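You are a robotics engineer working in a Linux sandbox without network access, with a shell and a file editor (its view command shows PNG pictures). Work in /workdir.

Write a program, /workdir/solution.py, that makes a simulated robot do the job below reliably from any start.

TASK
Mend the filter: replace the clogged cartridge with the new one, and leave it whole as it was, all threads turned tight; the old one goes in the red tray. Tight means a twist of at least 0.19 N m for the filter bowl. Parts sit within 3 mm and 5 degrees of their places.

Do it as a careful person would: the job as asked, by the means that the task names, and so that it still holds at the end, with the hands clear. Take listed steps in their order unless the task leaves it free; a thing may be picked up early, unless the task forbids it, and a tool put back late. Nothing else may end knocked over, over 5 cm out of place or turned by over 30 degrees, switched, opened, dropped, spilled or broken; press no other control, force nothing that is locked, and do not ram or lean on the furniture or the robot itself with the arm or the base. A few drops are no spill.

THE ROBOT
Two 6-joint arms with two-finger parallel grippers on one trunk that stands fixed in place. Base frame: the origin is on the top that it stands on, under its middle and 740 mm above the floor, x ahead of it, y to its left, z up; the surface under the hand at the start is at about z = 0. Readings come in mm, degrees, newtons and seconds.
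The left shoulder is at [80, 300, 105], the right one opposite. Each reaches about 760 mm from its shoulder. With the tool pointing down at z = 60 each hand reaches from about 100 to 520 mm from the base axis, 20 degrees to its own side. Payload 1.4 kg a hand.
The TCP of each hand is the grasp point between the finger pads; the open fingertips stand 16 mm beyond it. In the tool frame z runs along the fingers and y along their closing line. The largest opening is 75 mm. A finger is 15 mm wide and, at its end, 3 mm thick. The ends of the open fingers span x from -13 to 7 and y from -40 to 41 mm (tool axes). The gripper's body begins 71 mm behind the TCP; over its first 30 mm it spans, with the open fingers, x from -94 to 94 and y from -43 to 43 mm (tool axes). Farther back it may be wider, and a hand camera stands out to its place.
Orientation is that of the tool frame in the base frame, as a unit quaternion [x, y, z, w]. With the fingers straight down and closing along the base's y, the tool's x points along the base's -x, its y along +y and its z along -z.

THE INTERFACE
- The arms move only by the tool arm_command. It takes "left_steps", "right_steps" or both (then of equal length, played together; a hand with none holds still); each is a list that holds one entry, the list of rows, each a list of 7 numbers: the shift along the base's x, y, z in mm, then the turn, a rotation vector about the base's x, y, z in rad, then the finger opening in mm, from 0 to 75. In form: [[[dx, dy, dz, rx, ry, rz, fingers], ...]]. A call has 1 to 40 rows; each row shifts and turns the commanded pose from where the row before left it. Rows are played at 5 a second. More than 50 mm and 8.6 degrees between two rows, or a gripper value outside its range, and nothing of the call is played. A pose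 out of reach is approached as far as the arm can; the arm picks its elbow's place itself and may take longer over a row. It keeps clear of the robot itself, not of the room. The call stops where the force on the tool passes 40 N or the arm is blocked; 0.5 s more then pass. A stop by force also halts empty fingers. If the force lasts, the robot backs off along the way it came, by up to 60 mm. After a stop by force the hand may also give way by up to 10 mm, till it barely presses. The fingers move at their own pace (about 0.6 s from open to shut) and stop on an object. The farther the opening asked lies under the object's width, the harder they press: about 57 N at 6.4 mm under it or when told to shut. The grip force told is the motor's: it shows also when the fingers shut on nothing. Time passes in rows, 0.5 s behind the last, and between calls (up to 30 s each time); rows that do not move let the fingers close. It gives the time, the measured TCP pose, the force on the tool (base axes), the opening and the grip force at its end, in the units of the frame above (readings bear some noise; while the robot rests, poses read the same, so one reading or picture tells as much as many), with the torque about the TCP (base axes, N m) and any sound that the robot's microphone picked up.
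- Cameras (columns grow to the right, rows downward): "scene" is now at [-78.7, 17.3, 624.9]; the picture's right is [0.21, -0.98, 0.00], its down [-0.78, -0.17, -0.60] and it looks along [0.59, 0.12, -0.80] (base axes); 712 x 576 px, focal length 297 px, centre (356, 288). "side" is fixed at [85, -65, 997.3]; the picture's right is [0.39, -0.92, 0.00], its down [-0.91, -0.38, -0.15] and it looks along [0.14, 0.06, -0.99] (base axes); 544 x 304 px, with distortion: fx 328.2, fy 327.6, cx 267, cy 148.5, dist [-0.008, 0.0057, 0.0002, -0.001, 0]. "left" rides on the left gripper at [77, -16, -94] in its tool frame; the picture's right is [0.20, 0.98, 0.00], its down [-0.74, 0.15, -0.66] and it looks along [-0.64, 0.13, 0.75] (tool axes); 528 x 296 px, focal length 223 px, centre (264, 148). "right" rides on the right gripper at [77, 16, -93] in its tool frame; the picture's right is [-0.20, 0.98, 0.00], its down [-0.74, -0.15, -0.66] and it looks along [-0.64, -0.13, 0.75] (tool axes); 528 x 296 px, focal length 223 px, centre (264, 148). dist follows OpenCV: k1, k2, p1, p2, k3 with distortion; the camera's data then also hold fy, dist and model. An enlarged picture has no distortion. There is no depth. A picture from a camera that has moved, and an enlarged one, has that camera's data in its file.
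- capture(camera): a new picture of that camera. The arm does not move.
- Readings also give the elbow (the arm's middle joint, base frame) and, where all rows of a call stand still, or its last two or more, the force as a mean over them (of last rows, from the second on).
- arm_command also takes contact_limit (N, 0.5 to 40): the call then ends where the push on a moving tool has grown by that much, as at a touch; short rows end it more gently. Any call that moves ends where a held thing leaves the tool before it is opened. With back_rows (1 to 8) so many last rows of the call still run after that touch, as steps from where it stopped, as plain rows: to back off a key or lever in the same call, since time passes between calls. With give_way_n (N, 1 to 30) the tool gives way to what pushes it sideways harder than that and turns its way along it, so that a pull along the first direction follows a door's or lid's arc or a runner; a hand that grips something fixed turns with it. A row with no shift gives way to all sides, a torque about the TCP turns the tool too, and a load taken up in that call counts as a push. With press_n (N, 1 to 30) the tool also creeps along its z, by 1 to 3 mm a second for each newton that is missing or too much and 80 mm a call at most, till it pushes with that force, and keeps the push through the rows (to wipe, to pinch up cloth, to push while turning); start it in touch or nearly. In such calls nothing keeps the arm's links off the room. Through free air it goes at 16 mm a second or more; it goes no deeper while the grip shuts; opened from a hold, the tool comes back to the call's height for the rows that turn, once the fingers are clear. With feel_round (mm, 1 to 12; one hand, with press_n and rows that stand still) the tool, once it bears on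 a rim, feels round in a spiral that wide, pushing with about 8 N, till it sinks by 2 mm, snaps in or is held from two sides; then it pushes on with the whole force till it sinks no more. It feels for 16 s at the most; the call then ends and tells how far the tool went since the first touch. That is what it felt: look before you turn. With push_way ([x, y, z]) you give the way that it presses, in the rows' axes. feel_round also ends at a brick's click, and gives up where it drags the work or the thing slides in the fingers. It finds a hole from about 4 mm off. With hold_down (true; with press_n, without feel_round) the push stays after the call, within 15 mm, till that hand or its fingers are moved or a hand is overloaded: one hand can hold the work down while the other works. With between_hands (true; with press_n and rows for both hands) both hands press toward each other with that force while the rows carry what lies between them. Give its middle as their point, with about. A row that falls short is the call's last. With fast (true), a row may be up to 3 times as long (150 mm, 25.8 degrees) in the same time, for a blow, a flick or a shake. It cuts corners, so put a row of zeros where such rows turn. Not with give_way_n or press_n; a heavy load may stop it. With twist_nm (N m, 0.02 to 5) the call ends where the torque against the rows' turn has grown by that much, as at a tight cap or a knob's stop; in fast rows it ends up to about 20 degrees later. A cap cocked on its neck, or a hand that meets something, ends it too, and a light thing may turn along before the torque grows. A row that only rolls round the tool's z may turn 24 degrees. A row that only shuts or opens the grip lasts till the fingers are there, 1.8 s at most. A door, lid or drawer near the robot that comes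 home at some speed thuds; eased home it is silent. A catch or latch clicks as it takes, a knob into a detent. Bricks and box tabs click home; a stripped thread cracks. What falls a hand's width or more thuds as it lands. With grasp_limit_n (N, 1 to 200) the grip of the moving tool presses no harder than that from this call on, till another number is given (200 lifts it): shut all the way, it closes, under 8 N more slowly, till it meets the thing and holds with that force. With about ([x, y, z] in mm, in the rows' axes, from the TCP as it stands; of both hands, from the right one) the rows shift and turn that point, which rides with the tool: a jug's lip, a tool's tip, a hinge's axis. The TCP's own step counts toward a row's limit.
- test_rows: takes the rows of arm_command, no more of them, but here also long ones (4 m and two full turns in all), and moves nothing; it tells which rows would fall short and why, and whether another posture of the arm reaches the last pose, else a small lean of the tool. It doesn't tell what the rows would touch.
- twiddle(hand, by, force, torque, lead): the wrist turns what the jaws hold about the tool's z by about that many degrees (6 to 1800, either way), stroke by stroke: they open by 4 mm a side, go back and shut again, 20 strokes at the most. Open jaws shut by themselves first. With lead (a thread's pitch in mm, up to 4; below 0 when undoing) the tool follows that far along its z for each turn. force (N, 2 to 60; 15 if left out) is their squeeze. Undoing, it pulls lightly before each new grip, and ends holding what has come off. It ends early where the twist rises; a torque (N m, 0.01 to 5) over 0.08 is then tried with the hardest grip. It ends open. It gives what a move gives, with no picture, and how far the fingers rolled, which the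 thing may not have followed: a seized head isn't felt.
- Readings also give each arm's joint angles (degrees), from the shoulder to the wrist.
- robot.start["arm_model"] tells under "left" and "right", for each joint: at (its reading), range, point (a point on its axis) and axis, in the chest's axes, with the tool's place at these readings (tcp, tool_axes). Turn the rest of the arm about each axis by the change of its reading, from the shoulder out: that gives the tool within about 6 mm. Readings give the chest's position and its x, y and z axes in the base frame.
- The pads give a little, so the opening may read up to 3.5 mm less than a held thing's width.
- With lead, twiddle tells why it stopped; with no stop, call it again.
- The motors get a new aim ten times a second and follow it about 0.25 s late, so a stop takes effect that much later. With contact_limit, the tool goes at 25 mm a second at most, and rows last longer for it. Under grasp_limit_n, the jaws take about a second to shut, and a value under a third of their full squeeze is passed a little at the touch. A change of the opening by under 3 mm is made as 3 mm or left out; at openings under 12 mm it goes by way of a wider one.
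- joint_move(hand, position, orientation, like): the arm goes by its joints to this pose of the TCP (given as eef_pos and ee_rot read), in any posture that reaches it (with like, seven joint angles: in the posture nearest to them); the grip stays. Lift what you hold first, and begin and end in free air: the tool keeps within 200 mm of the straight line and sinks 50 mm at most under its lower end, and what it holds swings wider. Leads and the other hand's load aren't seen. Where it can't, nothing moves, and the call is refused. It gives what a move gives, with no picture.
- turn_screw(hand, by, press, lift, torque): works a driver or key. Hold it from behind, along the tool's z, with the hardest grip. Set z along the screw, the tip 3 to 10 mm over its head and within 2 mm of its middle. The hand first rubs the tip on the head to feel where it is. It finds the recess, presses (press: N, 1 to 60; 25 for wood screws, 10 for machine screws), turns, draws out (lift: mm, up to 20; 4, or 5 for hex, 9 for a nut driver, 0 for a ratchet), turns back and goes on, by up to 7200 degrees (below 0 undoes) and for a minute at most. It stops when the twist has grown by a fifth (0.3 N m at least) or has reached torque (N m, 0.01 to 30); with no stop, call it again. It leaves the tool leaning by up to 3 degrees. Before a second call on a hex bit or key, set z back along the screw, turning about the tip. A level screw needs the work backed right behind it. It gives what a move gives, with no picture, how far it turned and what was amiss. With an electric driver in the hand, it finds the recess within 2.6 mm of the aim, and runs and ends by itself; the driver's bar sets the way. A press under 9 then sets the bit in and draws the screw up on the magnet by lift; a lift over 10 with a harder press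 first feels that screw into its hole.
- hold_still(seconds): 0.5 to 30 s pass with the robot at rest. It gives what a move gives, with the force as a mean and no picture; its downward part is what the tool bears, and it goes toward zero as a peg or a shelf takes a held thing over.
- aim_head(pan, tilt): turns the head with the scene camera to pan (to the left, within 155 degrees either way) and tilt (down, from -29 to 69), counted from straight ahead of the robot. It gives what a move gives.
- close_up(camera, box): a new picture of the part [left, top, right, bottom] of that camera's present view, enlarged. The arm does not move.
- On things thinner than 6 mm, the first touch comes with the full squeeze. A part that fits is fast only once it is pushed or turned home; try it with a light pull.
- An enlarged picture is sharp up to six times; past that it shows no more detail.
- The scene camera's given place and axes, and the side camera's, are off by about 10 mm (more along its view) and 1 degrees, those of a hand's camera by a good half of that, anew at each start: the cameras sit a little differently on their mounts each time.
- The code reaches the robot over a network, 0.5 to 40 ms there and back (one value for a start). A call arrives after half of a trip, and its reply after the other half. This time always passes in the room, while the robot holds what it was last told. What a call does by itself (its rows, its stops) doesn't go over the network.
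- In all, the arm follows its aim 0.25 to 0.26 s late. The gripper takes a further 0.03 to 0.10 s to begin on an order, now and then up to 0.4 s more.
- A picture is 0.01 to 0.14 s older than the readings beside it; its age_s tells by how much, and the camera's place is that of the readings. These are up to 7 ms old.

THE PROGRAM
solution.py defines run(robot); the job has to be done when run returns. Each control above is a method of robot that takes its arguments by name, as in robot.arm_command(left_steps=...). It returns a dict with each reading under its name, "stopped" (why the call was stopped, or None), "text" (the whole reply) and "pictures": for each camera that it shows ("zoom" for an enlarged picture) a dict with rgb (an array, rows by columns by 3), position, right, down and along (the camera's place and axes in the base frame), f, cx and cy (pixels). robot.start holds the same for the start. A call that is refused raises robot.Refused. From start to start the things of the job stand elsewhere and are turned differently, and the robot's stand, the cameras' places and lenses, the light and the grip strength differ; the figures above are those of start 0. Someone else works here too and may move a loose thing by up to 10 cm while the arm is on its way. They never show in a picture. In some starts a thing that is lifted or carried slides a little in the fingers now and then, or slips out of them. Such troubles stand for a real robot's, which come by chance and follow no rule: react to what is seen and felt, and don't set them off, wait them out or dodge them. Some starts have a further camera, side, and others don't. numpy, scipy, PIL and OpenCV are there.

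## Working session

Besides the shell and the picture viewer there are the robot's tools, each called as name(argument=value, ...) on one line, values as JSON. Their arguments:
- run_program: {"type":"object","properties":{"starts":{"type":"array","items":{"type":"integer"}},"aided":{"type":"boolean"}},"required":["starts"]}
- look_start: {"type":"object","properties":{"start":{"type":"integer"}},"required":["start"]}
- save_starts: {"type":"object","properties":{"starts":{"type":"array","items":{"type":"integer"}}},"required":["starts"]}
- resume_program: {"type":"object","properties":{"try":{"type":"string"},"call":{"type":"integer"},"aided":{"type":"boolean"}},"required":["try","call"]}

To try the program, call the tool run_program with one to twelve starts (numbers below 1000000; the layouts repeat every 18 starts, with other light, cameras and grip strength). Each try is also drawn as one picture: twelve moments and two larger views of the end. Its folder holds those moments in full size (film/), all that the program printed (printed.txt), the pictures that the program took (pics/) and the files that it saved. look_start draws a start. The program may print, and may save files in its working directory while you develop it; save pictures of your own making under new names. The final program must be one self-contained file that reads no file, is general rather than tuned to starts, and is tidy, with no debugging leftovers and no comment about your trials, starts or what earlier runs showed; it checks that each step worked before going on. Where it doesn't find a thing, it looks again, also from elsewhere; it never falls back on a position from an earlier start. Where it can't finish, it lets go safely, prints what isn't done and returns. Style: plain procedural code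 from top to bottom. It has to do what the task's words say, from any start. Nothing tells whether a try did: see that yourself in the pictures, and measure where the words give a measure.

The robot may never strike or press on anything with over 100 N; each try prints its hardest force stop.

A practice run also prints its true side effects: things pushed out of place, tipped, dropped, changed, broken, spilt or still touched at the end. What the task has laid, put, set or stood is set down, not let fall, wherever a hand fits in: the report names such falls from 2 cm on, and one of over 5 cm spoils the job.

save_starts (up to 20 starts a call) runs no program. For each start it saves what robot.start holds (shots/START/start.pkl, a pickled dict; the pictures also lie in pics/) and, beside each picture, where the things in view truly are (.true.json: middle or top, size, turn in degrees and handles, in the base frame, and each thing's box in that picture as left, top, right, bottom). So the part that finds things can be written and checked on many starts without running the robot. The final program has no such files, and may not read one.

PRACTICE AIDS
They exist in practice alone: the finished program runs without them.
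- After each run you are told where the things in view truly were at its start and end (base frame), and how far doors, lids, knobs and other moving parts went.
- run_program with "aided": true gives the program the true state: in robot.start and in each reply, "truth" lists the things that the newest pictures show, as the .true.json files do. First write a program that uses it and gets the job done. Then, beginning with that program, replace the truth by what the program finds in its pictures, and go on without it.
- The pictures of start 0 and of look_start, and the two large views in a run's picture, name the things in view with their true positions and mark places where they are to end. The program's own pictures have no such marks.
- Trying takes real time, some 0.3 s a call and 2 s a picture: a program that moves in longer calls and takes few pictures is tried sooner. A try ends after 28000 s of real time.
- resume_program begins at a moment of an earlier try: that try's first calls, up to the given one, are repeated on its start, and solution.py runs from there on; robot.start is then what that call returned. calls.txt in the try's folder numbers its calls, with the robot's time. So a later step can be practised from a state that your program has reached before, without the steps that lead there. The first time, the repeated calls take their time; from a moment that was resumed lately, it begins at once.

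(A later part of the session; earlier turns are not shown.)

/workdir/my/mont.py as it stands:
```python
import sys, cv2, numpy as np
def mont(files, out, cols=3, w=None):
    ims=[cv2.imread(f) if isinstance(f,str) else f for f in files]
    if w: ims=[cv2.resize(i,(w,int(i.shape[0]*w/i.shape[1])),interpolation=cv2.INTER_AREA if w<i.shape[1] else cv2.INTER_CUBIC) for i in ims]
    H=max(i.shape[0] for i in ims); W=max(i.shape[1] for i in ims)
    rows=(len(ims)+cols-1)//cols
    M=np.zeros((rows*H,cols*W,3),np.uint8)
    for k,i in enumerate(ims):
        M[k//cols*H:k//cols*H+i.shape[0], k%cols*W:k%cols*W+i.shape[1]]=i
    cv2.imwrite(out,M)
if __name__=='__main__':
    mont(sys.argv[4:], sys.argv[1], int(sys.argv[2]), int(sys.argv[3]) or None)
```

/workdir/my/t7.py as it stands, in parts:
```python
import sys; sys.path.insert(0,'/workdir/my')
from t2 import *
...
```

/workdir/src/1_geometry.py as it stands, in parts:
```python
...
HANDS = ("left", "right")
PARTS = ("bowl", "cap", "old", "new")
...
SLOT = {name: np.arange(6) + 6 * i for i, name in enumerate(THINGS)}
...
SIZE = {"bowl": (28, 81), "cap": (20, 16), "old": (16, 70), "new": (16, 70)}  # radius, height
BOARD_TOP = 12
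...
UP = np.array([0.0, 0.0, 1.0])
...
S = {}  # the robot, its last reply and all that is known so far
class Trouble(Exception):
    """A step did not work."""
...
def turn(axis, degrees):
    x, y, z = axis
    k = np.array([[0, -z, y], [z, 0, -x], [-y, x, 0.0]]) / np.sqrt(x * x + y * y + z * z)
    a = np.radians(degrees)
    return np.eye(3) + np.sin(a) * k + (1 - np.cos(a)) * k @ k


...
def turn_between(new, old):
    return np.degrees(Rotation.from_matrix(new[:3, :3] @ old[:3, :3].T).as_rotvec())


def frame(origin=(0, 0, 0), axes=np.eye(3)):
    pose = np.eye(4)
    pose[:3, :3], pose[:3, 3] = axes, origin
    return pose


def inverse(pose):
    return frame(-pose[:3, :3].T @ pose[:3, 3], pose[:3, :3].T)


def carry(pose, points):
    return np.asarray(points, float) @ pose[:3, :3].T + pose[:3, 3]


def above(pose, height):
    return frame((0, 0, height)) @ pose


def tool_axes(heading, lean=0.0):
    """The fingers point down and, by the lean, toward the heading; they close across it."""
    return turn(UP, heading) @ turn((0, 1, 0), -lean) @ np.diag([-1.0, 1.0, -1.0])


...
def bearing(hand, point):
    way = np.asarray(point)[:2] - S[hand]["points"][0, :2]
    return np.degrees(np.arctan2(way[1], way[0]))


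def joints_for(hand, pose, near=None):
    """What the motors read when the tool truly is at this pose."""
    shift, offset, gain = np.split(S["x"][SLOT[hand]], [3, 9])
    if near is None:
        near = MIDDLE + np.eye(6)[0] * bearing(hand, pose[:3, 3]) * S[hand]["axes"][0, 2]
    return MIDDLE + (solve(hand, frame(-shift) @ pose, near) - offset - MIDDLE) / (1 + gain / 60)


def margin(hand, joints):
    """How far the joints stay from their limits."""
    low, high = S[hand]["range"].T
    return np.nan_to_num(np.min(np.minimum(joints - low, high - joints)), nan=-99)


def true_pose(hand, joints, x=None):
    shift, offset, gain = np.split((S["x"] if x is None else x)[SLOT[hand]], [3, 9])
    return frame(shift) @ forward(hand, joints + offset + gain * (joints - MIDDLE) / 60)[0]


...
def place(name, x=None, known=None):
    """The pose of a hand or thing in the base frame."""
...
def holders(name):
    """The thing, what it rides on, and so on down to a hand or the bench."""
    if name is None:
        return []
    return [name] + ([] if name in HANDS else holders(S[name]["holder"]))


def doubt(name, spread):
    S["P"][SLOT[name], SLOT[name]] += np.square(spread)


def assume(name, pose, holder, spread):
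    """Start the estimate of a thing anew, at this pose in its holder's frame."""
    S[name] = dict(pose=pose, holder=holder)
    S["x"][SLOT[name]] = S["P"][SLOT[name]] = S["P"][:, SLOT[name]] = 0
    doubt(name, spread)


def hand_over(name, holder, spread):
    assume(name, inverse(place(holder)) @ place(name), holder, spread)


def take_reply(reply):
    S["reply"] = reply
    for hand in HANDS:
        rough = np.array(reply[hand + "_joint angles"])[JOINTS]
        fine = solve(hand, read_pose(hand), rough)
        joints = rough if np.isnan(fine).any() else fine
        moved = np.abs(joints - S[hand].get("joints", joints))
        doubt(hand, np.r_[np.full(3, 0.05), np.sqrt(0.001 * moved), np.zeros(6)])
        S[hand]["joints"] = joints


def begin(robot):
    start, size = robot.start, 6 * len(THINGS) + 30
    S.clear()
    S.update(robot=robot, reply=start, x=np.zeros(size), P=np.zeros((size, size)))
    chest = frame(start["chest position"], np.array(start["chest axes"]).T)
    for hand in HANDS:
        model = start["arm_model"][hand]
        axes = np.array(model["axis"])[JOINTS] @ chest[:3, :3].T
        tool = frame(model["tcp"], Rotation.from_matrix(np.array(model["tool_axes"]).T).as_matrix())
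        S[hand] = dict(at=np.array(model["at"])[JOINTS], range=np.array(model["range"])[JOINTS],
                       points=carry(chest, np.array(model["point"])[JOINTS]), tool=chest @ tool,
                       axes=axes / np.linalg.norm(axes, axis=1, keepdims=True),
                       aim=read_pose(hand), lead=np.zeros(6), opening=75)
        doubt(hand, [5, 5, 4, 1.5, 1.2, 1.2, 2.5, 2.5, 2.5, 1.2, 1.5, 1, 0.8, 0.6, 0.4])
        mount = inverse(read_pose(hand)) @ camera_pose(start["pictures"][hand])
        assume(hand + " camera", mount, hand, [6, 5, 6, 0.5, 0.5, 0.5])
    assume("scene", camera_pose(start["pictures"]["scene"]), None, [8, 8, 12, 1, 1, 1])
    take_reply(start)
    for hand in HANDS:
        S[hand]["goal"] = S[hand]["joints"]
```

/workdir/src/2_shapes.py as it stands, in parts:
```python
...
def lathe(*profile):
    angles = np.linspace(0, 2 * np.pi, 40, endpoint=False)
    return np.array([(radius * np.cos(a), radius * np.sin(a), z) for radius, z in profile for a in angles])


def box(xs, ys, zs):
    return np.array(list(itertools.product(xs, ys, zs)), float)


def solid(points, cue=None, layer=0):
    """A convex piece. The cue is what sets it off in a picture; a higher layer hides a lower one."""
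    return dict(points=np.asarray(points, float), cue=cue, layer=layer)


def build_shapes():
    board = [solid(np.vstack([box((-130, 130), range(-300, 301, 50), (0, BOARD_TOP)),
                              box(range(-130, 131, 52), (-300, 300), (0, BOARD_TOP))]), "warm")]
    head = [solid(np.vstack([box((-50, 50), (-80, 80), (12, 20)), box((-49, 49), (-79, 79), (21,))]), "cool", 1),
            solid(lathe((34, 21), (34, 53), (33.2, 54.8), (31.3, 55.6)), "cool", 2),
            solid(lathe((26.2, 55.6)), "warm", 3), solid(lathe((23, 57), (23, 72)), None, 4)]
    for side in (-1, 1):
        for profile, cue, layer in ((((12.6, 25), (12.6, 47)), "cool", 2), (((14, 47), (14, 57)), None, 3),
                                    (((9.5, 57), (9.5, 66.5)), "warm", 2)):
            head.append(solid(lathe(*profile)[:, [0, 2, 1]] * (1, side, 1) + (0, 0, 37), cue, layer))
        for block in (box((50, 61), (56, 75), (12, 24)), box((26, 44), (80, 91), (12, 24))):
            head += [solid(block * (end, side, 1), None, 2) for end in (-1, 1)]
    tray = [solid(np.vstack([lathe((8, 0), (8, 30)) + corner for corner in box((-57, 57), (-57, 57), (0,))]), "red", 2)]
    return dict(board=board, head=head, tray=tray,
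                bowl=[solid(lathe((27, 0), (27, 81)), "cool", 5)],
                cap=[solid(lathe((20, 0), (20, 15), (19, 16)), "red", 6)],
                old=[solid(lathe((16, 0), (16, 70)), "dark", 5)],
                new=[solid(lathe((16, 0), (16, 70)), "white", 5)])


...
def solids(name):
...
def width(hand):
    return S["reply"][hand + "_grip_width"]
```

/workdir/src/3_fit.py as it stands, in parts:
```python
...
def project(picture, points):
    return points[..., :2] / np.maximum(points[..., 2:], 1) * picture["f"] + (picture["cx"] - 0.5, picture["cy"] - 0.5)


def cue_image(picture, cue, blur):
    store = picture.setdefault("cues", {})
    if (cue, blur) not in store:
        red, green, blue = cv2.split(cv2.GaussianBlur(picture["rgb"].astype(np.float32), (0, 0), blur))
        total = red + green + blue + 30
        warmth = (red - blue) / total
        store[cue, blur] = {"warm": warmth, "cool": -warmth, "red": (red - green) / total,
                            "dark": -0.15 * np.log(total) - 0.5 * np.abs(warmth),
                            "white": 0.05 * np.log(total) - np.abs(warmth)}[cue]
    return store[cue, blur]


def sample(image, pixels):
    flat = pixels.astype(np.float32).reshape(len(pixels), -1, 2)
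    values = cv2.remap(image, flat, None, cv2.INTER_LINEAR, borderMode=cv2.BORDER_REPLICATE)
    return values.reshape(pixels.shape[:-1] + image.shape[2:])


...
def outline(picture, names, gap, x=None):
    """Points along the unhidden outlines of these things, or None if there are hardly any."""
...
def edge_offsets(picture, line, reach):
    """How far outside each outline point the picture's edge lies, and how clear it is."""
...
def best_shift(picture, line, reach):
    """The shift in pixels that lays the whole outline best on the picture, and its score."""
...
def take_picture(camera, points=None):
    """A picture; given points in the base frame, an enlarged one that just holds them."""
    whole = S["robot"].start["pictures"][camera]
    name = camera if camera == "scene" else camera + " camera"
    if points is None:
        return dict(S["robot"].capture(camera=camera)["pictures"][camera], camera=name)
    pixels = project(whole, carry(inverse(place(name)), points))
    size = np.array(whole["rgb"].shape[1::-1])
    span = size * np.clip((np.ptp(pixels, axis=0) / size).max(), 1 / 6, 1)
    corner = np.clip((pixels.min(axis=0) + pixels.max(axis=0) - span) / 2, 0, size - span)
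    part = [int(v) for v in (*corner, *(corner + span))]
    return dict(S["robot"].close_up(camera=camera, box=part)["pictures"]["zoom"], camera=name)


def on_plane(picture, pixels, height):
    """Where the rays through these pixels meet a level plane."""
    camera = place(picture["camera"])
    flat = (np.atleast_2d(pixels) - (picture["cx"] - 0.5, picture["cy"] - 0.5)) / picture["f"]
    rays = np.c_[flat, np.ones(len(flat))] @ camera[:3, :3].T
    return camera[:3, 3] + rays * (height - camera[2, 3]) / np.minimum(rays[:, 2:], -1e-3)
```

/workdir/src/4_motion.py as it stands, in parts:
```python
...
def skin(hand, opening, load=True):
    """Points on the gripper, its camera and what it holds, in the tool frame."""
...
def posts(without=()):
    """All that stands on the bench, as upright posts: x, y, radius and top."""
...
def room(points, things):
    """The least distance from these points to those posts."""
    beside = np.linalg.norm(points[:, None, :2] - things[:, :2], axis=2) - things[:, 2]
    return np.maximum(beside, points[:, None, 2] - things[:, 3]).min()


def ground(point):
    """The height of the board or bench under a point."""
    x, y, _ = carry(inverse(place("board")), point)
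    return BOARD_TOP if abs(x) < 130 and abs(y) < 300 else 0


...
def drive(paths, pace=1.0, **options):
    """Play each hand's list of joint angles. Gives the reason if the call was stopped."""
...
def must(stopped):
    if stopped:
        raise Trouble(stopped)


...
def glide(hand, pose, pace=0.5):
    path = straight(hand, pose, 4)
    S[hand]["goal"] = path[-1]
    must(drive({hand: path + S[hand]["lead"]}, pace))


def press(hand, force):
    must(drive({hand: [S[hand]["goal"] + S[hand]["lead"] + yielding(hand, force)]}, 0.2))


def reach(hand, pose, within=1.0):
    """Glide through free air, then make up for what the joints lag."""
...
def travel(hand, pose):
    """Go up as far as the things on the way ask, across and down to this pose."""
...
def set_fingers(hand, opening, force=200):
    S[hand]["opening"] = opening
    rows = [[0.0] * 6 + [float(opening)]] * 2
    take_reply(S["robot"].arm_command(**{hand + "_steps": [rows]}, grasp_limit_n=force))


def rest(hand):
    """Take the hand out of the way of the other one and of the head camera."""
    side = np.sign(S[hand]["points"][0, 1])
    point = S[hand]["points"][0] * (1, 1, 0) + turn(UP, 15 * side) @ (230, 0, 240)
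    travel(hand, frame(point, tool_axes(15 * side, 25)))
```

```bash
cd /workdir/src && python3 - <<'EOF'
import re
p='1_geometry.py'; s=open(p).read()
s=s.replace('''        joints = rough if np.isnan(fine).any() else fine
        moved = np.abs(joints - S[hand].get("joints", joints))
        doubt(hand, np.r_[np.full(3, 0.05), np.sqrt(0.001 * moved), np.zeros(6)])
        S[hand]["joints"] = joints
''','''        S[hand]["joints"] = rough if np.isnan(fine).any() else fine
''')
s=s.replace('''S.update(robot=robot, reply=start, x''','''S.update(robot=robot, reply=start, first=start["pictures"], trunk=start["chest position"][:2], x''')
s=s.replace('''        S[hand]["goal"] = S[hand]["joints"]
''','''        S[hand]["goal"] = S[hand]["seen at"] = S[hand]["joints"]
''')
open(p,'w').write(s)
p='3_fit.py'; s=open(p).read()
s=s.replace('''    whole = S["robot"].start["pictures"][camera]
    name = camera if camera == "scene" else camera + " camera"
''','''    for hand in HANDS:
        moved = np.abs(S[hand]["joints"] - S[hand]["seen at"])
        doubt(hand, np.r_[0.1, 0.1, 0.1, 0.02 + np.sqrt(0.001 * moved), np.zeros(6)])
        S[hand]["seen at"] = S[hand]["joints"]
    whole, name = S["first"][camera], camera if camera == "scene" else camera + " camera"
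''')
s=s.replace('''"red": (red - green) / total,
''','''"red": (red - green) / total,
                            "blue": (blue - np.maximum(red, green)) / total,
''')
open(p,'w').write(s)
p='4_motion.py'; s=open(p).read()
s=s.replace('''def ground(point):
    """The height of the board or bench under a point."""
    x, y, _ = carry(inverse(place("board")), point)
    return BOARD_TOP if abs(x) < 130 and abs(y) < 300 else 0
''','''def ground(points):
    """The height of the board or bench under these points."""
    return BOARD_TOP * (np.abs(carry(inverse(place("board")), points)[..., :2]) < (130, 300)).all(axis=-1)


def possible(hand, pose, rise, without, opening):
    """Whether the gripper fits in at this pose and the arm can rise straight from it."""
    local = skin(hand, opening, load=False)
    points = carry(pose, local)
    return ((points[:, 2] - ground(points) > 0.08 * np.linalg.norm(local, axis=1)).all()
            and room(points, posts(without)) > 8
            and all(margin(hand, joints_for(hand, above(pose, height))) > 2.5 for height in (rise, 0)))
''')
open(p,'w').write(s)
EOF
cat > 5_find.py <<'EOF'


# ---------------------------------------------------------------- finding things

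SEATS = {"old": ("head", 56), "new": ("head", 56), "cap": ("head", 118), "bowl": ("head", 57)}
STANDING = [0.01, 0.05, 0.05]


def blobs(picture, cue, level):
    _, _, stats, centres = cv2.connectedComponentsWithStats((cue_image(picture, cue, 1.0) > level).astype(np.uint8))
    return [centres[i] for i in np.argsort(-stats[:, 4]) if i and stats[i, 4] > 20]


def around(name, border):
    """Points that enclose a thing, for an enlarged picture."""
    points = carry(place(name), np.vstack([piece["points"] for piece in solids(name)]))
    return np.vstack([points + step for step in box(*[(-border, border)] * 2, (0,))])


def best_turn(picture, names, lay, angles):
    """Lay a thing out at the angle at which its outline suits the picture best."""
    scores = []
    for angle in angles:
        lay(angle)
        line = outline(picture, names, 3)
        scores.append(-1 if line is None else best_shift(picture, line, 8)[1])
    lay(angles[int(np.argmax(scores))])


def find_filter():
    whole = take_picture("scene")
    for pixel in blobs(whole, "blue", 0.12):
        point = on_plane(whole, pixel, 40)[0] * (1, 1, 0)
        if 120 < point[0] < 480 and abs(point[1]) < 300:
            assume("head", frame((-44.5, 0, 0)), "board", [0.6, 0.6, 0.01, 0.01, 0.01, 0.4])
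            best_turn(whole, ["head", "board"], lambda angle: assume(
                "board", frame(point, turn(UP, angle)) @ frame((44.5, 0, 0)), None, [10, 10, *STANDING, 4]), range(0, 360, 5))
            if observe(take_picture("scene", around("board", 10)), ["head", "board"], hunt=14, enough=0.4) >= 0.4:
                return
    raise Trouble("the filter was not found")


def find_tray():
    whole = take_picture("scene")
    for pixel in blobs(whole, "red", 0.25):
        point = on_plane(whole, pixel, 30)[0]
        point[2] = ground(point)
        if 50 < point[0] < 550 and abs(point[1]) < 500:
            best_turn(whole, ["tray"], lambda angle: assume(
                "tray", frame(point, turn(UP, angle)), None, [10, 10, *STANDING, 8]), range(0, 90, 10))
            if observe(whole, ["tray"], hunt=8) >= 0.5:
                return
    raise Trouble("the tray was not found")


def marks():
    return ["head", "board"] + [part for part in ("cap",) if "bowl" in S and S["bowl"]["holder"] == "head"]


def look(hand):
    """Set the arm's errors right by a picture of the filter and its board."""
    doubt("board", [0.2, 0.2, 0, 0, 0, 0.03])
    picture = take_picture(hand)
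    unsure = np.sqrt(np.diag(S["P"])[SLOT[hand]][3:9].max())
    return observe(picture, marks(), hunt=36 if unsure > 1 else 10) >= 0.5


def calibrate(hand):
    if observe(dict(S["first"][hand], camera=hand + " camera"), [hand], hunt=14) < 0.5:
        raise Trouble("the fingers were not found")
    centre, seen = place("head")[:3, 3], 0
    for swing, back, height, lean in ((0, 130, 170, 28), (45, 70, 190, 12), (-45, 70, 190, 12), (0, 70, 180, 10)):
        heading = bearing(hand, centre) + swing
        for more in range(0, 24, 3):
            pose = frame(centre + turn(UP, heading) @ (-back, 0, height), tool_axes(heading, lean + more))
            if margin(hand, joints_for(hand, pose)) > 2:
                travel(hand, pose)
                seen += look(hand)
                break
    if seen < 2:
        raise Trouble("the filter was not seen from the hand")
EOF
cat > 6_job.py <<'EOF'


# ---------------------------------------------------------------- picking and placing

PINCH = 9  # how far beyond the TCP the fingers take a part's axis
GRIP_HEIGHT = {"bowl": 60, "cap": 11, "old": 50, "new": 50}
SQUEEZE = {"bowl": 25, "cap": 25, "old": 25, "new": 15}
SWINGS = (0, 20, -20, 40, -40, 60, -60, 80, -80)


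def span(part):
    return min(75, 2 * SIZE[part][0] + 24)


def riders(part):
    return [other for other in PARTS if other in S and part in holders(other)]


def pinch_pose(point, heading, lean):
    axes = tool_axes(heading, lean)
    return frame(point - PINCH * axes[:, 2], axes)


def grip_point(part):
    return carry(place(part), (0, 0, GRIP_HEIGHT[part]))


def upright_grip(hand, part, point, lean, rise, without):
    """A heading at which the hand can hold a standing part by this point, or None."""
    for swing in SWINGS:
        heading = bearing(hand, point) + swing
        if possible(hand, pinch_pose(point, heading, lean), rise, without, span(part)):
            return heading
    return None


def holding_pose(hand, part, foot, heading):
    """The hand's pose at which the part that it holds stands upright on this point."""
    grip = inverse(place(hand)) @ place(part)
    axes = tool_axes(heading)
    axis = axes @ grip[:3, 2]
    axes = turn(np.cross(axis, UP) + 1e-9, np.degrees(np.arccos(np.clip(axis[2], -1, 1)))) @ axes
    return frame(foot - axes @ grip[:3, 3], axes)


def hover_height(part):
    return SIZE[part][1] - GRIP_HEIGHT[part] + 22


def pick(hand, part, heading, lean, rise):
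    hover = hover_height(part)
    set_fingers(hand, span(part))
    travel(hand, above(pinch_pose(grip_point(part), heading, lean), hover))
    look(hand)
    look_at(hand, part)
    pose = pinch_pose(grip_point(part), heading, lean)
    for height in (hover - 8, 4, 0):
        reach(hand, above(pose, height))
    set_fingers(hand, 0, SQUEEZE[part])
    if abs(width(hand) - 2 * SIZE[part][0]) > 4.5:
        raise Trouble("missed")
    hand_over(part, hand, [2, 1, 2, 1.5, 2, 1.5])
    glide(hand, above(pose, rise))


def let_go(hand, part):
    set_fingers(hand, span(part))
    foot = place(part)[:3, 3]
    assume(part, frame((*foot[:2], ground(foot))), None, [3, 3, *STANDING, 0.01])
    glide(hand, above(true_pose(hand, S[hand]["goal"]), hover_height(part)))


def set_down(hand, part, foot, heading):
    travel(hand, above(holding_pose(hand, part, foot, heading), 25))
    look(hand)
    look_in_hand(hand, part)
    pose = holding_pose(hand, part, foot, heading)
    for height in (8, 1):
        reach(hand, above(pose, height))
    press(hand, -3 * UP)
    press(hand, -1 * UP)
    let_go(hand, part)


def park(hand, part):
    """Stand a part on a free spot of the board."""
    things = posts(riders(part))
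    spots = carry(place("board"), box(range(-90, 71, 20), range(-260, 261, 20), (BOARD_TOP,)))
    free = np.array([room(spot[None], things) for spot in spots]) - SIZE[part][0]
    merit = np.minimum(free, 45) - 0.05 * np.abs(np.linalg.norm(spots[:, :2] - S[hand]["points"][0, :2], axis=1) - 280)
    for index in np.argsort(-merit)[:30]:
        for swing in SWINGS:
            heading = bearing(hand, spots[index]) + swing
            if possible(hand, holding_pose(hand, part, spots[index], heading), 45, riders(part), span(part)):
                return set_down(hand, part, spots[index], heading)
    raise Trouble("no free spot")


def turning_pose(hand, height, swing):
    centre = place("head")[:3, 3]
    return frame(centre + height * UP, tool_axes(bearing(hand, centre) + swing))


def turning_plan():
    plans = [(min(6, *(margin(hand, joints_for(hand, turning_pose(hand, height + 10, swing))) for swing in (-70, 0, 70)))
              + 0.1 * height, hand, height) for hand in HANDS for height in (84, 90, 96)]
    return max(plans)[1:]


def turning_path(hand, height, first, last, sink):
    count = int(abs(last - first) / 10) + 1
    joints, path = S[hand]["goal"], []
    for share in np.arange(1, count + 1) / count:
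        joints = joints_for(hand, turning_pose(hand, height - sink * share, first + share * (last - first)), joints)
        path.append(joints)
    S[hand]["goal"] = joints
    return np.array(path)
EOF
cat > ../my/devtail.py <<'EOF'


import pickle, time, traceback, os
np.set_printoptions(precision=1, suppress=True, linewidth=200)
DEV = dict(out=None, calls=0, pics=[], truth={}, depth=0, states={})
TRUE = {'bowl':'filter bowl','cap':'centring cap','old':'clogged cartridge','new':'new cartridge','head':'filter head','tray':'red tray'}
def say(*a):
    print(f"[{DEV['calls']} {S['reply']['t'] if S else 0}]", ' '*DEV['depth'], *a, file=DEV['out'], flush=True)
def snapshot():
    import copy
    d={k:copy.deepcopy(v) for k,v in S.items() if k not in('robot','first','reply')}
    d['reply']={k:v for k,v in S['reply'].items() if k not in('pictures','truth','arm_model')}
    d['first']={k:{a:(b if a!='rgb' else np.zeros(b.shape[:2]+(0,),np.uint8)) for a,b in v.items() if a!='cues'} for k,v in S['first'].items()}
    return d
class Spy:
    def __init__(s, r): s.r=r; s.start=r.start
    def __getattr__(s, n):
        def f(**k):
            r=getattr(s.r,n)(**k); DEV['calls']+=1
            if n in('capture','close_up'): DEV['truth']={t['name']:t for t in r.get('truth') or []}
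            if r.get('stopped'): say('STOPPED',r['stopped'])
            extra=[l for l in r['text'].split('\n') if not l.startswith(('left','right','chest','head','t:'))] if n not in('capture','close_up') else []
            if extra: say('TEXT',extra)
            return r
        return f
def true_rel(part):
    t,h=DEV['truth'].get(TRUE[part]),DEV['truth'].get('filter head') or DEV.get('head')
    if h: DEV['head']=h
    if not t or not h: return None
    return np.array(t['centre'])-np.array(h['centre'])*(1,1,0),t['tilt'],t['yaw']
def est_rel(part):
    T=place(part); H=place('head'); yaw=np.degrees(np.arctan2(H[1,0],H[0,0]))
    return turn(UP,-yaw)@(carry(T,(0,0,SIZE[part][1]/2))-H[:3,3]),np.degrees(np.arccos(np.clip(T[2,2],-1,1)))
def compare(part):
    t=true_rel(part); e=est_rel(part)
    return f'{part}: est {e[0]} tilt {e[1]:.1f}'+(f' ERR {e[0]-t[0]} true tilt {t[1]}' if t else '')
def show(hand,tag=''):
    r=S['reply']; a=S[hand]; G=true_pose(hand,a['goal']); N=place(hand)
    say(tag,hand,'at',N[:3,3],'off',N[:3,3]-G[:3,3],turn_between(N,G),'F',r[hand+'_contact_force'],'T',r[hand+'_wrist_torque'],'w',r[hand+'_grip_width'],r[hand+'_gripper_force'],'q',a['joints'].round(0))
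_observe,_take=observe,take_picture
def take_picture(camera,points=None):
    p=_take(camera,points); p['n']=DEV['calls']
    DEV['pics'].append(dict(n=DEV['calls'],pic={k:v for k,v in p.items() if k!='rgb'},state=snapshot(),truth=DEV['truth'],stack=[f.name for f in traceback.extract_stack() if f.name!='g'][-5:-1]))
    return p
def observe(picture,names,*a,**k):
    cam=picture['camera']; h=cam.split()[0]; ref=h if h in HANDS else cam
    b=inverse(place('head'))@place(ref) if 'head' in S else None; t=time.time()
    r=_observe(picture,names,*a,**k)
    d='' if b is None else ((inverse(place('head'))@place(ref))[:3,3]-b[:3,3],turn_between(inverse(place('head'))@place(ref),b))
    say('observe',picture.get('n'),h,names,f'share {r:.2f}',*d,*[compare(p) for p in names if p in PARTS])
    return r
def traced(name):
    f=globals()[name]
    def g(*a,**k):
        say('>',name,*[x for x in a if isinstance(x,(str,int,float))]); 
        if DEV['depth']<2: DEV['states'][DEV['calls'],name]=snapshot()
        DEV['depth']+=1
        try: return f(*a,**k)
        except Trouble as e:
            say('TROUBLE',e); raise
        finally: DEV['depth']-=1
    globals()[name]=g
def shown(name):
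    f=globals()[name]
    def g(hand,*a,**k):
        n=DEV['calls']; r=f(hand,*a,**k); show(hand,f"{name}({DEV['calls']-n})"); return r
    globals()[name]=g
for _n in ('find_filter','find_tray','calibrate','pick','park','set_down','unscrew','split','insert','screw_down','rest','fetch','locate','stand_up','remove_bowl','remove_old','fit_part','recover','final_check'):
    if _n in globals(): traced(_n)
for _n in ('reach','press','set_fingers'): shown(_n)
_run=run
def run(robot):
    DEV['out']=open('log.txt','w'); t=time.time()
    try:
        if 'RESUME' in globals():
            import base64,zlib
            S.clear(); S.update(pickle.loads(zlib.decompress(base64.b64decode(RESUME)))); S['robot']=Spy(robot); DEV['calls']=RESUME_CALL
            resumed()
        else: _run(Spy(robot))
    except Exception:
        say(traceback.format_exc()); print(traceback.format_exc()[-300:])
    say('real',time.time()-t,'cpu',time.process_time())
    pickle.dump(dict(pics=DEV['pics'],states=DEV['states']),open('dev.pkl','wb'))
EOF
cat > ../my/build.py <<'EOF'
import sys,glob,pickle,zlib,base64
s=''.join(open(f).read() for f in sorted(glob.glob('/workdir/src/[0-9]*.py')))
a=sys.argv[1:]
if a and a[0]=='final': open('/workdir/solution.py','w').write(s); sys.exit()
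open('/workdir/my/lib.py','w').write(s)
if a and a[0]!='-': s+=open(a[0]).read()
if len(a)>1:
    st=pickle.load(open(a[1]+'/dev.pkl','rb'))['states']; k=[k for k in st if k[0]==int(a[2])][0]
    s+=f"\nRESUME={base64.b64encode(zlib.compress(pickle.dumps(st[k])))!r}\nRESUME_CALL={k[0]}\n"
open('/workdir/solution.py','w').write(s+open('/workdir/my/devtail.py').read())
EOF
cat > ../my/e1.py <<'EOF'

def from_truth(part):
    t=true_rel(part)
    if t is None: return
    H=place('head'); c=carry(H,t[0])
    if t[1]<10: assume(part,frame(c-UP*SIZE[part][1]/2),None,[1,1,*STANDING,.01])
def look_at(hand,part):
    p=take_picture(hand,around(part,15))
    if S[part]['holder'] is None: from_truth(part)
    say(compare(part))
def look_in_hand(hand,part):
    p=take_picture(hand,around(part,15)); say(compare(part))
def peek(*parts):
    take_picture('scene',around('head',10)); say('TRUTH',[(p,true_rel(p)) for p in parts])
def unscrew():
    hand,height=turning_plan(); say(hand,height)
    travel(hand,pinch_pose(place('head')[:3,3]+165*UP,bearing(hand,place('head')[:3,3]),16)); look(hand)
    for lean in range(0,20):
        if margin(hand,joints_for(hand,pinch_pose(place('head')[:3,3]+125*UP,bearing(hand,place('head')[:3,3]),lean)))>2: break
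    reach(hand,pinch_pose(place('head')[:3,3]+125*UP,bearing(hand,place('head')[:3,3]),lean),2)
    reach(hand,turning_pose(hand,height,0)); look(hand)
    at=0
    for k in range(9):
        must(drive({hand:turning_path(hand,height,at,-70,0)}))
        reach(hand,turning_pose(hand,height,-70))
        set_fingers(hand,0,25); at=-70
        if k==0:
            for a in (1,2,3,4,5,6,8,10,14,20,30,45,70):
                must(drive({hand:turning_path(hand,height,at,-70+a,0)+S[hand]['lead']})); at=-70+a; show(hand,a)
        must(drive({hand:turning_path(hand,height,at,70,-1.2)},0.8)); at=70; show(hand,'turned')
        if k>=7:
            press(hand,4*UP);press(hand,8*UP); peek('bowl'); press(hand,0*UP)
        set_fingers(hand,75)
    must(drive({hand:turning_path(hand,height,at,0,0)}))
    glide(hand,pinch_pose(place('head')[:3,3]+125*UP,bearing(hand,place('head')[:3,3]),lean))
    glide(hand,pinch_pose(place('head')[:3,3]+170*UP,bearing(hand,place('head')[:3,3]),18))
    assume('bowl',frame((0,0,66)),'head',[.5,.5,1,.5,.5,.01])
    return hand
def take(hand,part,rise,also=None):
    for lean in range(10,40,3):
        heading=upright_grip(hand,part,grip_point(part),lean,max(rise,hover_height(part)),riders(part)+[p for p in PARTS if p in S and 'head' in holders(p) and 'head' in holders(part)])
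        if heading is not None and (also is None or upright_grip(hand,part,place('head')[:3,3]+UP*(also[0]+GRIP_HEIGHT[part]),lean,also[1],PARTS) is not None): break
    say('lean',lean,'heading',heading)
    pick(hand,part,heading,lean,rise)
def run(robot):
    begin(robot)
    find_filter()
    for part in ('bowl','cap','old'): assume(part,frame((0,0,SEATS[part][1])),'head',[.3,.3,.3,.3,.3,.01])
    find_tray()
    take_picture('scene',around('board',60)); from_truth('new')
    for hand in HANDS:
        calibrate(hand); rest(hand)
    hand=unscrew()
    take(hand,'bowl',80)
    look_in_hand(hand,'bowl')
    park(hand,'bowl')
    look(hand); look_at(hand,'bowl')
    rest(hand)
    take_picture('scene',around('board',60))
EOF
cd /workdir; python3 my/build.py my/e1.py
cat > my/off.py <<'EOF'
import sys,pickle,glob,json,time,os
sys.path.insert(0,'/workdir/my')
exec(open('/workdir/my/lib.py').read())
from mont import mont
np.set_printoptions(precision=1,suppress=True,linewidth=200)
def draw(pic,names,scale=1.5,gap=2,im=None):
    if im is None: im=cv2.resize(np.ascontiguousarray(pic['rgb'][:,:,::-1]),None,fx=scale,fy=scale,interpolation=cv2.INTER_CUBIC)
    line=outline(pic,names,gap)
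    if line:
        off,tr=edge_offsets(pic,line,2)
        for p,o,t in zip(line['pixel'],off,tr):
            cv2.circle(im,tuple(int(v) for v in ((p+.5)*scale-.5)*8),8,(0,255,0) if t>.3 and abs(o)<1.3 else (255,0,255),-1,cv2.LINE_AA,3)
    return im
def pics(d):
    out=pickle.load(open(d+'/dev.pkl','rb'))['pics']; files=sorted(glob.glob(d+'/pics/*.png'))
    files=[f for f in files if not os.path.basename(f).startswith('000_')]
    files.sort(key=lambda f:int(os.path.basename(f).split('_')[0]))
    for e,f in zip(out,files[-len(out):]): e['file']=f; e['dir']=d
    return out
def load(e):
    import copy
    S.clear(); S.update(copy.deepcopy(e['state'])); return dict(e['pic'],rgb=cv2.imread(e['file'])[:,:,::-1].copy())
EOF
cat > my/t8.py <<'EOF'
from off import *
class R:
    def __init__(s,st): s.start=st
    def capture(s,camera): return dict(pictures={camera:dict(s.start['pictures'][camera])})
    def close_up(s,camera,box):
        p=dict(s.start['pictures'][camera]); k=p['rgb'].shape[1]/(box[2]-box[0]); H,W=p['rgb'].shape[:2]
        p['rgb']=cv2.warpAffine(p['rgb'],np.array([[k,0,(.5-box[0])*k-.5],[0,k,(.5-box[1])*k-.5]]),(W,H),flags=cv2.INTER_CUBIC); p['f']*=k; p['cx']=(p['cx']-box[0])*k; p['cy']=(p['cy']-box[1])*k
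        return dict(pictures=dict(zoom=p))
if __name__=='__main__':
  for d in sorted(glob.glob('shots/*')):
    st=pickle.load(open(d+'/start.pkl','rb')); T={t['name']:t for t in json.load(open(d+'/pics/000_scene.true.json'))['things']}
    begin(R(st)); t=time.time()
    try:
        find_filter(); find_tray(); H=place('head')
        f=[round(observe(dict(S["first"][hand], camera=hand + " camera"), [hand], hunt=14),2) for hand in HANDS]
        print(d,(H[:3,3]-T['filter head']['centre'])[:2],round(np.degrees(np.arctan2(H[1,0],H[0,0])),1),(inverse(H)@place('tray'))[:2,3],*f,round(time.time()-t,1))
    except Trouble as e: print(d,e)
EOF
python3 my/t8.py
```

```text
shots/0 [-15.1   4.2] -0.8 [ 11.9 205. ] 0.95 0.9 0.7
shots/1 [-8.9  3. ] 0.4 [ 10.5 205.3] 0.87 0.85 0.7
shots/10 [-1.2 -4.2] -0.6 [ 11.  205.4] 0.96 0.77 0.7
shots/1001 [-5.9 17.8] 1.5 [ 11.4 206.4] 0.96 0.86 0.7
shots/11 [ 4.5 -0.8] -0.4 [ 11.1 206.1] 0.97 0.97 0.7
shots/12 [6.  5.4] -0.8 [ 11.2 202. ] 0.99 0.92 0.6
shots/123456 [-9.2  0.9] -1.4 [ 10.8 204.1] 0.98 0.84 0.6
shots/13 [-8.3  5.9] 0.2 [ 11.7 203.8] 0.96 0.86 0.7
shots/14 [-19.2   6. ] -0.4 [ 11.3 210.4] 0.98 0.93 0.7
shots/15 [-11.7  -3.7] -1.8 [ 10.2 204.3] 0.91 0.85 0.6
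shots/16 [ 0.2 16.1] 0.2 [ 10.8 203.2] 0.98 0.9 0.6
shots/17 [0.8 7.1] -0.5 [ 11.5 205.9] 0.89 0.92 0.6
shots/18 the tray was not found
shots/19 [-0.2  9.3] -0.1 [ 10.4 203.6] 0.87 0.9 0.7
shots/2 [-0.4 -6.7] -0.8 [ 10.8 203.4] 0.92 0.85 0.7
shots/20 [-4.8  2.4] -0.7 [ 11.1 204.6] 0.9 0.89 0.6
shots/2002 [-1.2  2. ] 0.2 [ 11.2 206.5] 0.91 0.77 0.6
shots/21 [-1.5 -3.2] -1.1 [  8.9 204.5] 0.9 0.94 0.6
shots/3 [-1.2  3.1] 0.2 [ 11.  203.1] 0.94 0.5 0.6
shots/3003 [-7.2 -4.5] -1.4 [ 10.8 204.3] 0.91 0.87 0.7
shots/31 the tray was not found
shots/39 [9.2 9.4] -0.6 [ 10.2 203.4] 0.92 0.89 0.6
shots/4 [ 5.1 14.8] 0.4 [ 11.  203.9] 0.92 0.68 0.7
shots/4004 [-3.5 -8.2] -1.0 [ 11.5 203.9] 0.97 0.72 0.6
shots/49 [-4.5 -2.3] -0.6 [ 11.2 203.7] 0.99 0.78 0.6
shots/5 [ 2.8 -3.6] -1.1 [ 11.9 206.4] 0.9 0.88 0.6
shots/5005 the tray was not found
shots/57 the tray was not found
shots/6 [-3.7  5.9] 0.1 [ 11.3 205.3] 0.93 0.91 0.6
shots/60006 [ 7.4 -0.8] -1.5 [ 10.1 204.5] 0.99 0.92 0.6
shots/654321 the tray was not found
shots/67 [-3.4 15.4] 0.9 [ 11.1 203.8] 0.97 0.9 0.6
shots/7 the tray was not found
shots/70007 [-2.9 -3.1] -0.3 [ 11.4 203.2] 0.95 0.84 0.6
shots/8 [5.4 8.2] -0.0 [ 11.1 203.6] 0.92 0.65 0.6
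shots/80008 [-11.3  -5.4] -0.3 [ 11.  204.4] 0.93 0.97 0.6
shots/9 the tray was not found
shots/900009 [-0.9 11.7] 0.8 [ 11.5 203.6] 0.91 0.86 0.6
```

```bash
cd /workdir; cat > my/t9.py <<'EOF'
from t8 import *
ims=[]
for d in sorted(glob.glob('shots/*')):
    st=pickle.load(open(d+'/start.pkl','rb')); T={t['name']:t for t in json.load(open(d+'/pics/000_scene.true.json'))['things']}
    begin(R(st)); find_filter(); pic=take_picture('scene'); V=inverse(place('scene'))@place('head')
    def col(pts): 
        c=np.median(sample(pic['rgb'].astype(np.float32),project(pic,carry(V,pts))),0); return c, round(100*(c[0]-c[1])/(c.sum()+30)), round(100*(c[1]-c[2])/(c.sum()+30))
    n=np.array(T['new cartridge']['centre'])-np.array(T['filter head']['centre'])*(1,1,0)
    print(d[6:],'tray',*col(box(range(-20,50,10),range(170,240,10),(16,))),'wood',*col(box(range(90,160,10),range(-200,240,20),(12,))),'table',*col(box(range(-150,-100,10),range(-200,240,20),(0,))),'new',*col(n+box((-5,0,5),(-5,0,5),(0,))))
    if d[6:] in ('18','31','5005','57','654321','7','9','3'): ims.append(pic['rgb'][120:460,120:600,::-1])
mont(ims,'my/m.png',4)
EOF
python3 my/t9.py
```

```text
0 tray [230.   73.1  63.1] 40 3 wood [212.2 165.9 108. ] 9 11 table [152.3 154.4 139.2] 0 3 new [217.6 211.3 192.4] 1 3
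1 tray [162.8  55.   54.4] 36 0 wood [151.4 129.7  96.4] 5 8 table [101.4 112.6 113.2] -3 0 new [176.  183.7 178.8] -1 1
10 tray [188.5  63.3  57.9] 37 2 wood [174.3 146.7  98.4] 6 11 table [117.2 128.6 121.5] -3 2 new [169.1 171.5 159. ] 0 2
1001 tray [202.4  62.9  54.3] 40 2 wood [182.1 140.7  92.1] 9 11 table [157.2 152.7 137.1] 1 3 new [198.9 186.8 167.6] 2 3
11 tray [228.8  74.4  71.3] 38 1 wood [208.6 169.5 122.4] 7 9 table [133.5 140.5 136. ] -2 1 new [219.2 216.5 209.5] 0 1
12 tray [232.   72.3  60.2] 40 3 wood [215.2 168.4 103.9] 9 12 table [133.4 135.8 116.8] -1 5 new [214.4 210.3 192. ] 1 3
123456 tray [205.   67.   60.7] 38 2 wood [188.8 152.9 104.2] 8 10 table [121.7 128.5 119.7] -2 2 new [201.2 201.2 193.1] 0 1
13 tray [190.1  57.7  51.6] 40 2 wood [172.8 134.3  88.5] 9 11 table [141.4 143.  132.2] 0 2 new [242.6 238.2 228.5] 1 1
14 tray [206.8  63.8  55.1] 40 2 wood [195.2 153.3  99. ] 9 11 table [124.4 127.8 113.7] -1 4 new [205.4 202.4 184.8] 0 3
15 tray [194.4  59.5  52.4] 40 2 wood [192.1 145.2  95.9] 10 11 table [176.4 166.3 147.2] 2 4 new [172.7 160.2 146.7] 2 3
16 tray [182.2  56.3  50. ] 40 2 wood [167.3 130.3  85.8] 9 11 table [146.7 148.8 138. ] 0 2 new [162.4 153.8 139.8] 2 3
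17 tray [196.3  61.1  53.1] 40 2 wood [181.9 142.2  91.7] 9 11 table [131.3 134.6 123. ] -1 3 new [184.1 179.1 164.1] 1 3
18 tray [207.8  68.   58.9] 38 2 wood [191.3 154.5 100.2] 8 11 table [150.2 159.2 147. ] -2 3 new [192.6 193.  175.7] 0 3
19 tray [202.7  68.7  63.4] 37 1 wood [192.8 162.1 112.8] 6 10 table [125.5 136.2 130. ] -3 1 new [195.3 199.  189.9] -1 1
2 tray [193.2  60.5  57.3] 39 1 wood [176.2 138.   95.9] 9 10 table [143.  146.2 144.6] -1 0 new [185.1 175.4 167.8] 2 1
20 tray [197.4  62.9  59.2] 38 1 wood [181.8 143.  100.5] 9 9 table [159.3 165.9 163.8] -1 0 new [190.3 183.4 177.2] 1 1
2002 tray [180.1  58.   56.8] 38 0 wood [168.2 134.9  96. ] 8 9 table [148.8 152.5 147.5] -1 1 new [190.3 186.9 183.2] 1 1
21 tray [161.7  53.7  51.8] 36 1 wood [149.3 126.2  90. ] 6 9 table [104.2 113.9 112.2] -3 0 new [188.1 193.1 191. ] -1 0
3 tray [200.8  63.   56.3] 39 2 wood [180.1 140.8  95.1] 9 10 table [144.2 147.7 138.4] -1 2 new [250.8 247.1 239.8] 0 1
3003 tray [189.2  62.   55.5] 38 2 wood [167.3 135.2  92.6] 8 10 table [129.7 137.8 126.7] -2 3 new [154.3 160.6 158.1] -1 0
31 tray [186.4  60.8  52.6] 38 2 wood [171.  141.6  92.2] 7 11 table [109.4 119.1 106.4] -3 3 new [216.6 227.4 216.8] -2 2
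39 tray [203.6  66.5  56.3] 38 3 wood [197.6 157.9 101.8] 8 12 table [154.9 158.9 139.9] -1 4 new [253.4 252.8 239.2] 0 2
4 tray [201.7  59.3  52.9] 41 2 wood [189.7 143.3  94.8] 10 11 table [156.5 153.2 140.6] 1 3 new [188.3 178.  169.8] 2 1
4004 tray [182.1  55.4  49.8] 40 2 wood [169.2 130.7  87. ] 9 10 table [147.3 149.  139.6] 0 2 new [184.6 179.3 170. ] 1 2
49 tray [168.4  52.3  44. ] 39 3 wood [155.1 124.2  79.4] 8 12 table [126.5 136.1 128.8] -2 2 new [242.6 249.4 249. ] -1 0
5 tray [169.7  54.7  52.9] 37 1 wood [162.7 136.4  98.2] 6 9 table [114.9 125.6 124. ] -3 0 new [185.5 190.4 188.4] -1 0
5005 tray [175.8  57.7  51.3] 38 2 wood [157.7 127.9  86.3] 7 10 table [123.6 128.1 116.3] -1 3 new [179.5 179.6 162.7] 0 3
57 tray [184.   55.8  49.8] 40 2 wood [169.  130.4  87.9] 9 10 table [128.3 129.  119.1] 0 2 new [212.3 202.8 193.3] 1 1
6 tray [158.9  51.5  49. ] 37 1 wood [158.2 134.5  95.5] 6 9 table [163.7 168.7 155.1] -1 3 new [171.7 171.  163.5] 0 1
60006 tray [216.   69.1  65.7] 39 1 wood [197.3 155.4 111.6] 8 9 table [140.1 142.4 137.5] -1 1 new [208.8 203.4 198. ] 1 1
654321 tray [224.6  71.6  66.2] 39 1 wood [206.  164.5 114.2] 8 10 table [180.4 182.5 170.7] 0 2 new [254.9 255.  254.2] 0 0
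67 tray [202.6  62.7  55.9] 40 2 wood [185.  144.5  96.1] 9 11 table [132.1 131.7 120.4] 0 3 new [236.3 232.2 221.2] 1 2
7 tray [178.9  57.8  53.2] 38 1 wood [168.  137.8  94.7] 7 10 table [146.7 157.3 151.9] -2 1 new [177.2 179.6 174. ] 0 1
70007 tray [189.5  64.6  61.1] 36 1 wood [179.  148.1 104.4] 7 9 table [175.3 181.6 174.8] -1 1 new [205.6 200.9 194.7] 1 1
8 tray [165.5  49.9  44. ] 40 2 wood [165.  128.6  83.1] 9 11 table [151.4 150.4 134. ] 0 4 new [172.7 167.1 152.8] 1 3
80008 tray [198.8  63.2  59.5] 39 1 wood [185.3 148.1 102.9] 8 10 table [153.3 153.8 139.9] 0 3 new [198.3 192.  183.5] 1 1
9 tray [173.4  49.6  43.3] 42 2 wood [163.1 120.9  77.2] 11 11 table [113.8 112.4 100.2] 0 3 new [179.  167.  151.7] 2 3
900009 tray [170.7  56.9  53. ] 37 1 wood [156.8 129.5  89.2] 7 10 table [124.6 133.2 126.5] -2 2 new [165.5 170.3 164.4] -1 1
```

View /workdir/my/m.png

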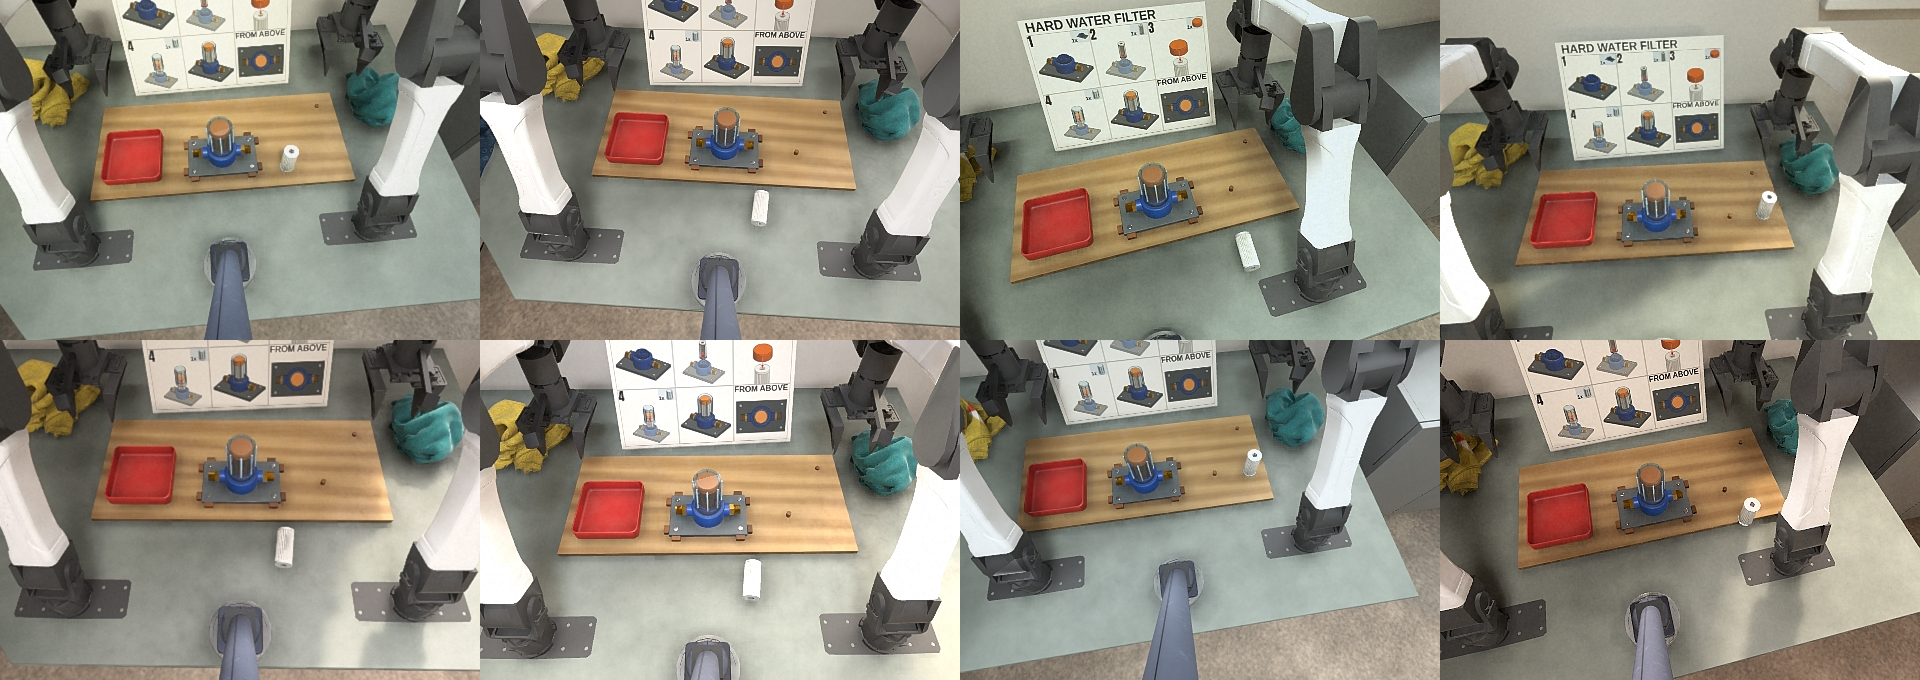

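```bash
cd /workdir; cat > my/t9.py <<'EOF'
from t8 import *
import off
D=[]
for d in sorted(glob.glob('shots/*'))[::3]:
    st=pickle.load(open(d+'/start.pkl','rb')); begin(R(st)); find_filter(); D.append((dict(S,x=S['x'].copy(),P=S['P'].copy()),take_picture('scene')))
for top,bot,r in itertools.product((63,65,66),(58,62,65),(6,12)):
    SHAPES['tray']=[solid(np.vstack([lathe((r,z))+c for z,h in((0,bot),(30,top)) for c in box((r-h,h-r),(r-h,h-r),(0,))]),'red',2)]
    o=[]
    for s,p in D:
        S.clear(); S.update(s,x=s['x'].copy(),P=s['P'].copy()); assume('tray',place('head')@frame((10,205,12)),None,[3,3,*STANDING,2]); o.append(observe(p,['tray']))
    print(top,bot,r,np.round(np.mean(o),2),np.round(min(o),2))
EOF
python3 my/t9.py
```

```text
63 58 6 0.86 0.79
63 58 12 0.83 0.75
63 62 6 1.0 1.0
63 62 12 0.98 0.96
63 65 6 0.75 0.59
63 65 12 0.84 0.74
65 58 6 0.95 0.94
65 58 12 0.96 0.91
65 62 6 0.88 0.73
65 62 12 0.96 0.91
65 65 6 0.5 0.48
65 65 12 0.55 0.52
66 58 6 0.94 0.9
66 58 12 0.94 0.88
66 62 6 0.71 0.58
66 62 12 0.77 0.59
66 65 6 0.49 0.46
66 65 12 0.52 0.49
```

```bash
cd /workdir; python3 - <<'EOF'
p='src/2_shapes.py'; s=open(p).read()
s=s.replace('''lathe((8, 0), (8, 30)) + corner for corner in box((-57, 57), (-57, 57), (0,))''','''lathe((7, 0), (9, 30)) + corner for corner in box((-55, 55), (-55, 55), (0,))''')
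open(p,'w').write(s)
EOF
python3 my/build.py my/e1.py; python3 my/t8.py | grep -c found
```

```text
0
```

run_program(starts=[1], aided=true)

```text
start 1: the program ran to its end; ended at 317 s after 153 calls; force stops 0; side effects: none; picture: runs/013_start1/film.png
truly, at the start (base frame, mm): new cartridge middle [303.0, -250.0, 47.0], turned -54.0 degrees; centring cap middle [300.0, 0.0, 126.0], turned -90.0 degrees; filter bowl middle [300.0, 0.0, 98.0], turned -90.0 degrees; clogged cartridge middle [300.0, 0.0, 91.0], turned -90.0 degrees; scrap tray top [310.0, 205.0, 16.0], turned -90.0 degrees; teal t-shirt middle [439.0, -408.0, 29.0], its own corners (two of the hem, then the upper outer ends) [[493.0, -392.0, 1.0], [481.0, -455.0, 1.0], [447.0, -508.0, 2.0], [394.0, -392.0, 1.0]], the middle of its top edge [444.0, -462.0, 27.0], 21% lying open; red tray middle [310.0, 205.0, 27.0], turned -90.0 degrees; yellow t-shirt middle [526.0, 456.0, 35.0], its own corners (two of the hem, then the upper outer ends) [[622.0, 470.0, 2.0], [535.0, 490.0, 2.0], [450.0, 523.0, 1.0], [565.0, 369.0, 1.0]], the middle of its top edge [440.0, 406.0, 9.0], 22% lying open; filter parts board middle [345.0, 0.0, 12.0], turned -90.0 degrees; filter head middle [300.0, 0.0, 42.0], turned -90.0 degrees; filter leaflet middle [620.0, 16.0, 133.0], turned -87.0 degrees
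truly, at the end (base frame, mm): new cartridge middle [303.0, -250.0, 47.0], turned -54.0 degrees; centring cap middle [301.0, 0.0, 126.0], turned -90.0 degrees; filter bowl middle [396.0, -180.0, 53.0], turned 35.0 degrees; clogged cartridge middle [301.0, 0.0, 91.0], turned -90.0 degrees; scrap tray top [310.0, 205.0, 16.0], turned -90.0 degrees; red tray middle [310.0, 205.0, 27.0], turned -90.0 degrees; teal t-shirt middle [439.0, -408.0, 29.0], its own corners (two of the hem, then the upper outer ends) [[493.0, -392.0, 1.0], [481.0, -455.0, 1.0], [447.0, -508.0, 2.0], [394.0, -392.0, 1.0]], the middle of its top edge [444.0, -462.0, 27.0], 21% lying open; yellow t-shirt middle [526.0, 456.0, 35.0], its own corners (two of the hem, then the upper outer ends) [[622.0, 470.0, 2.0], [535.0, 490.0, 2.0], [450.0, 523.0, 1.0], [565.0, 369.0, 1.0]], the middle of its top edge [440.0, 406.0, 9.0], 22% lying open; filter head middle [300.0, 0.0, 42.0], turned -90.0 degrees; filter parts board middle [345.0, 0.0, 12.0], turned -90.0 degrees
```

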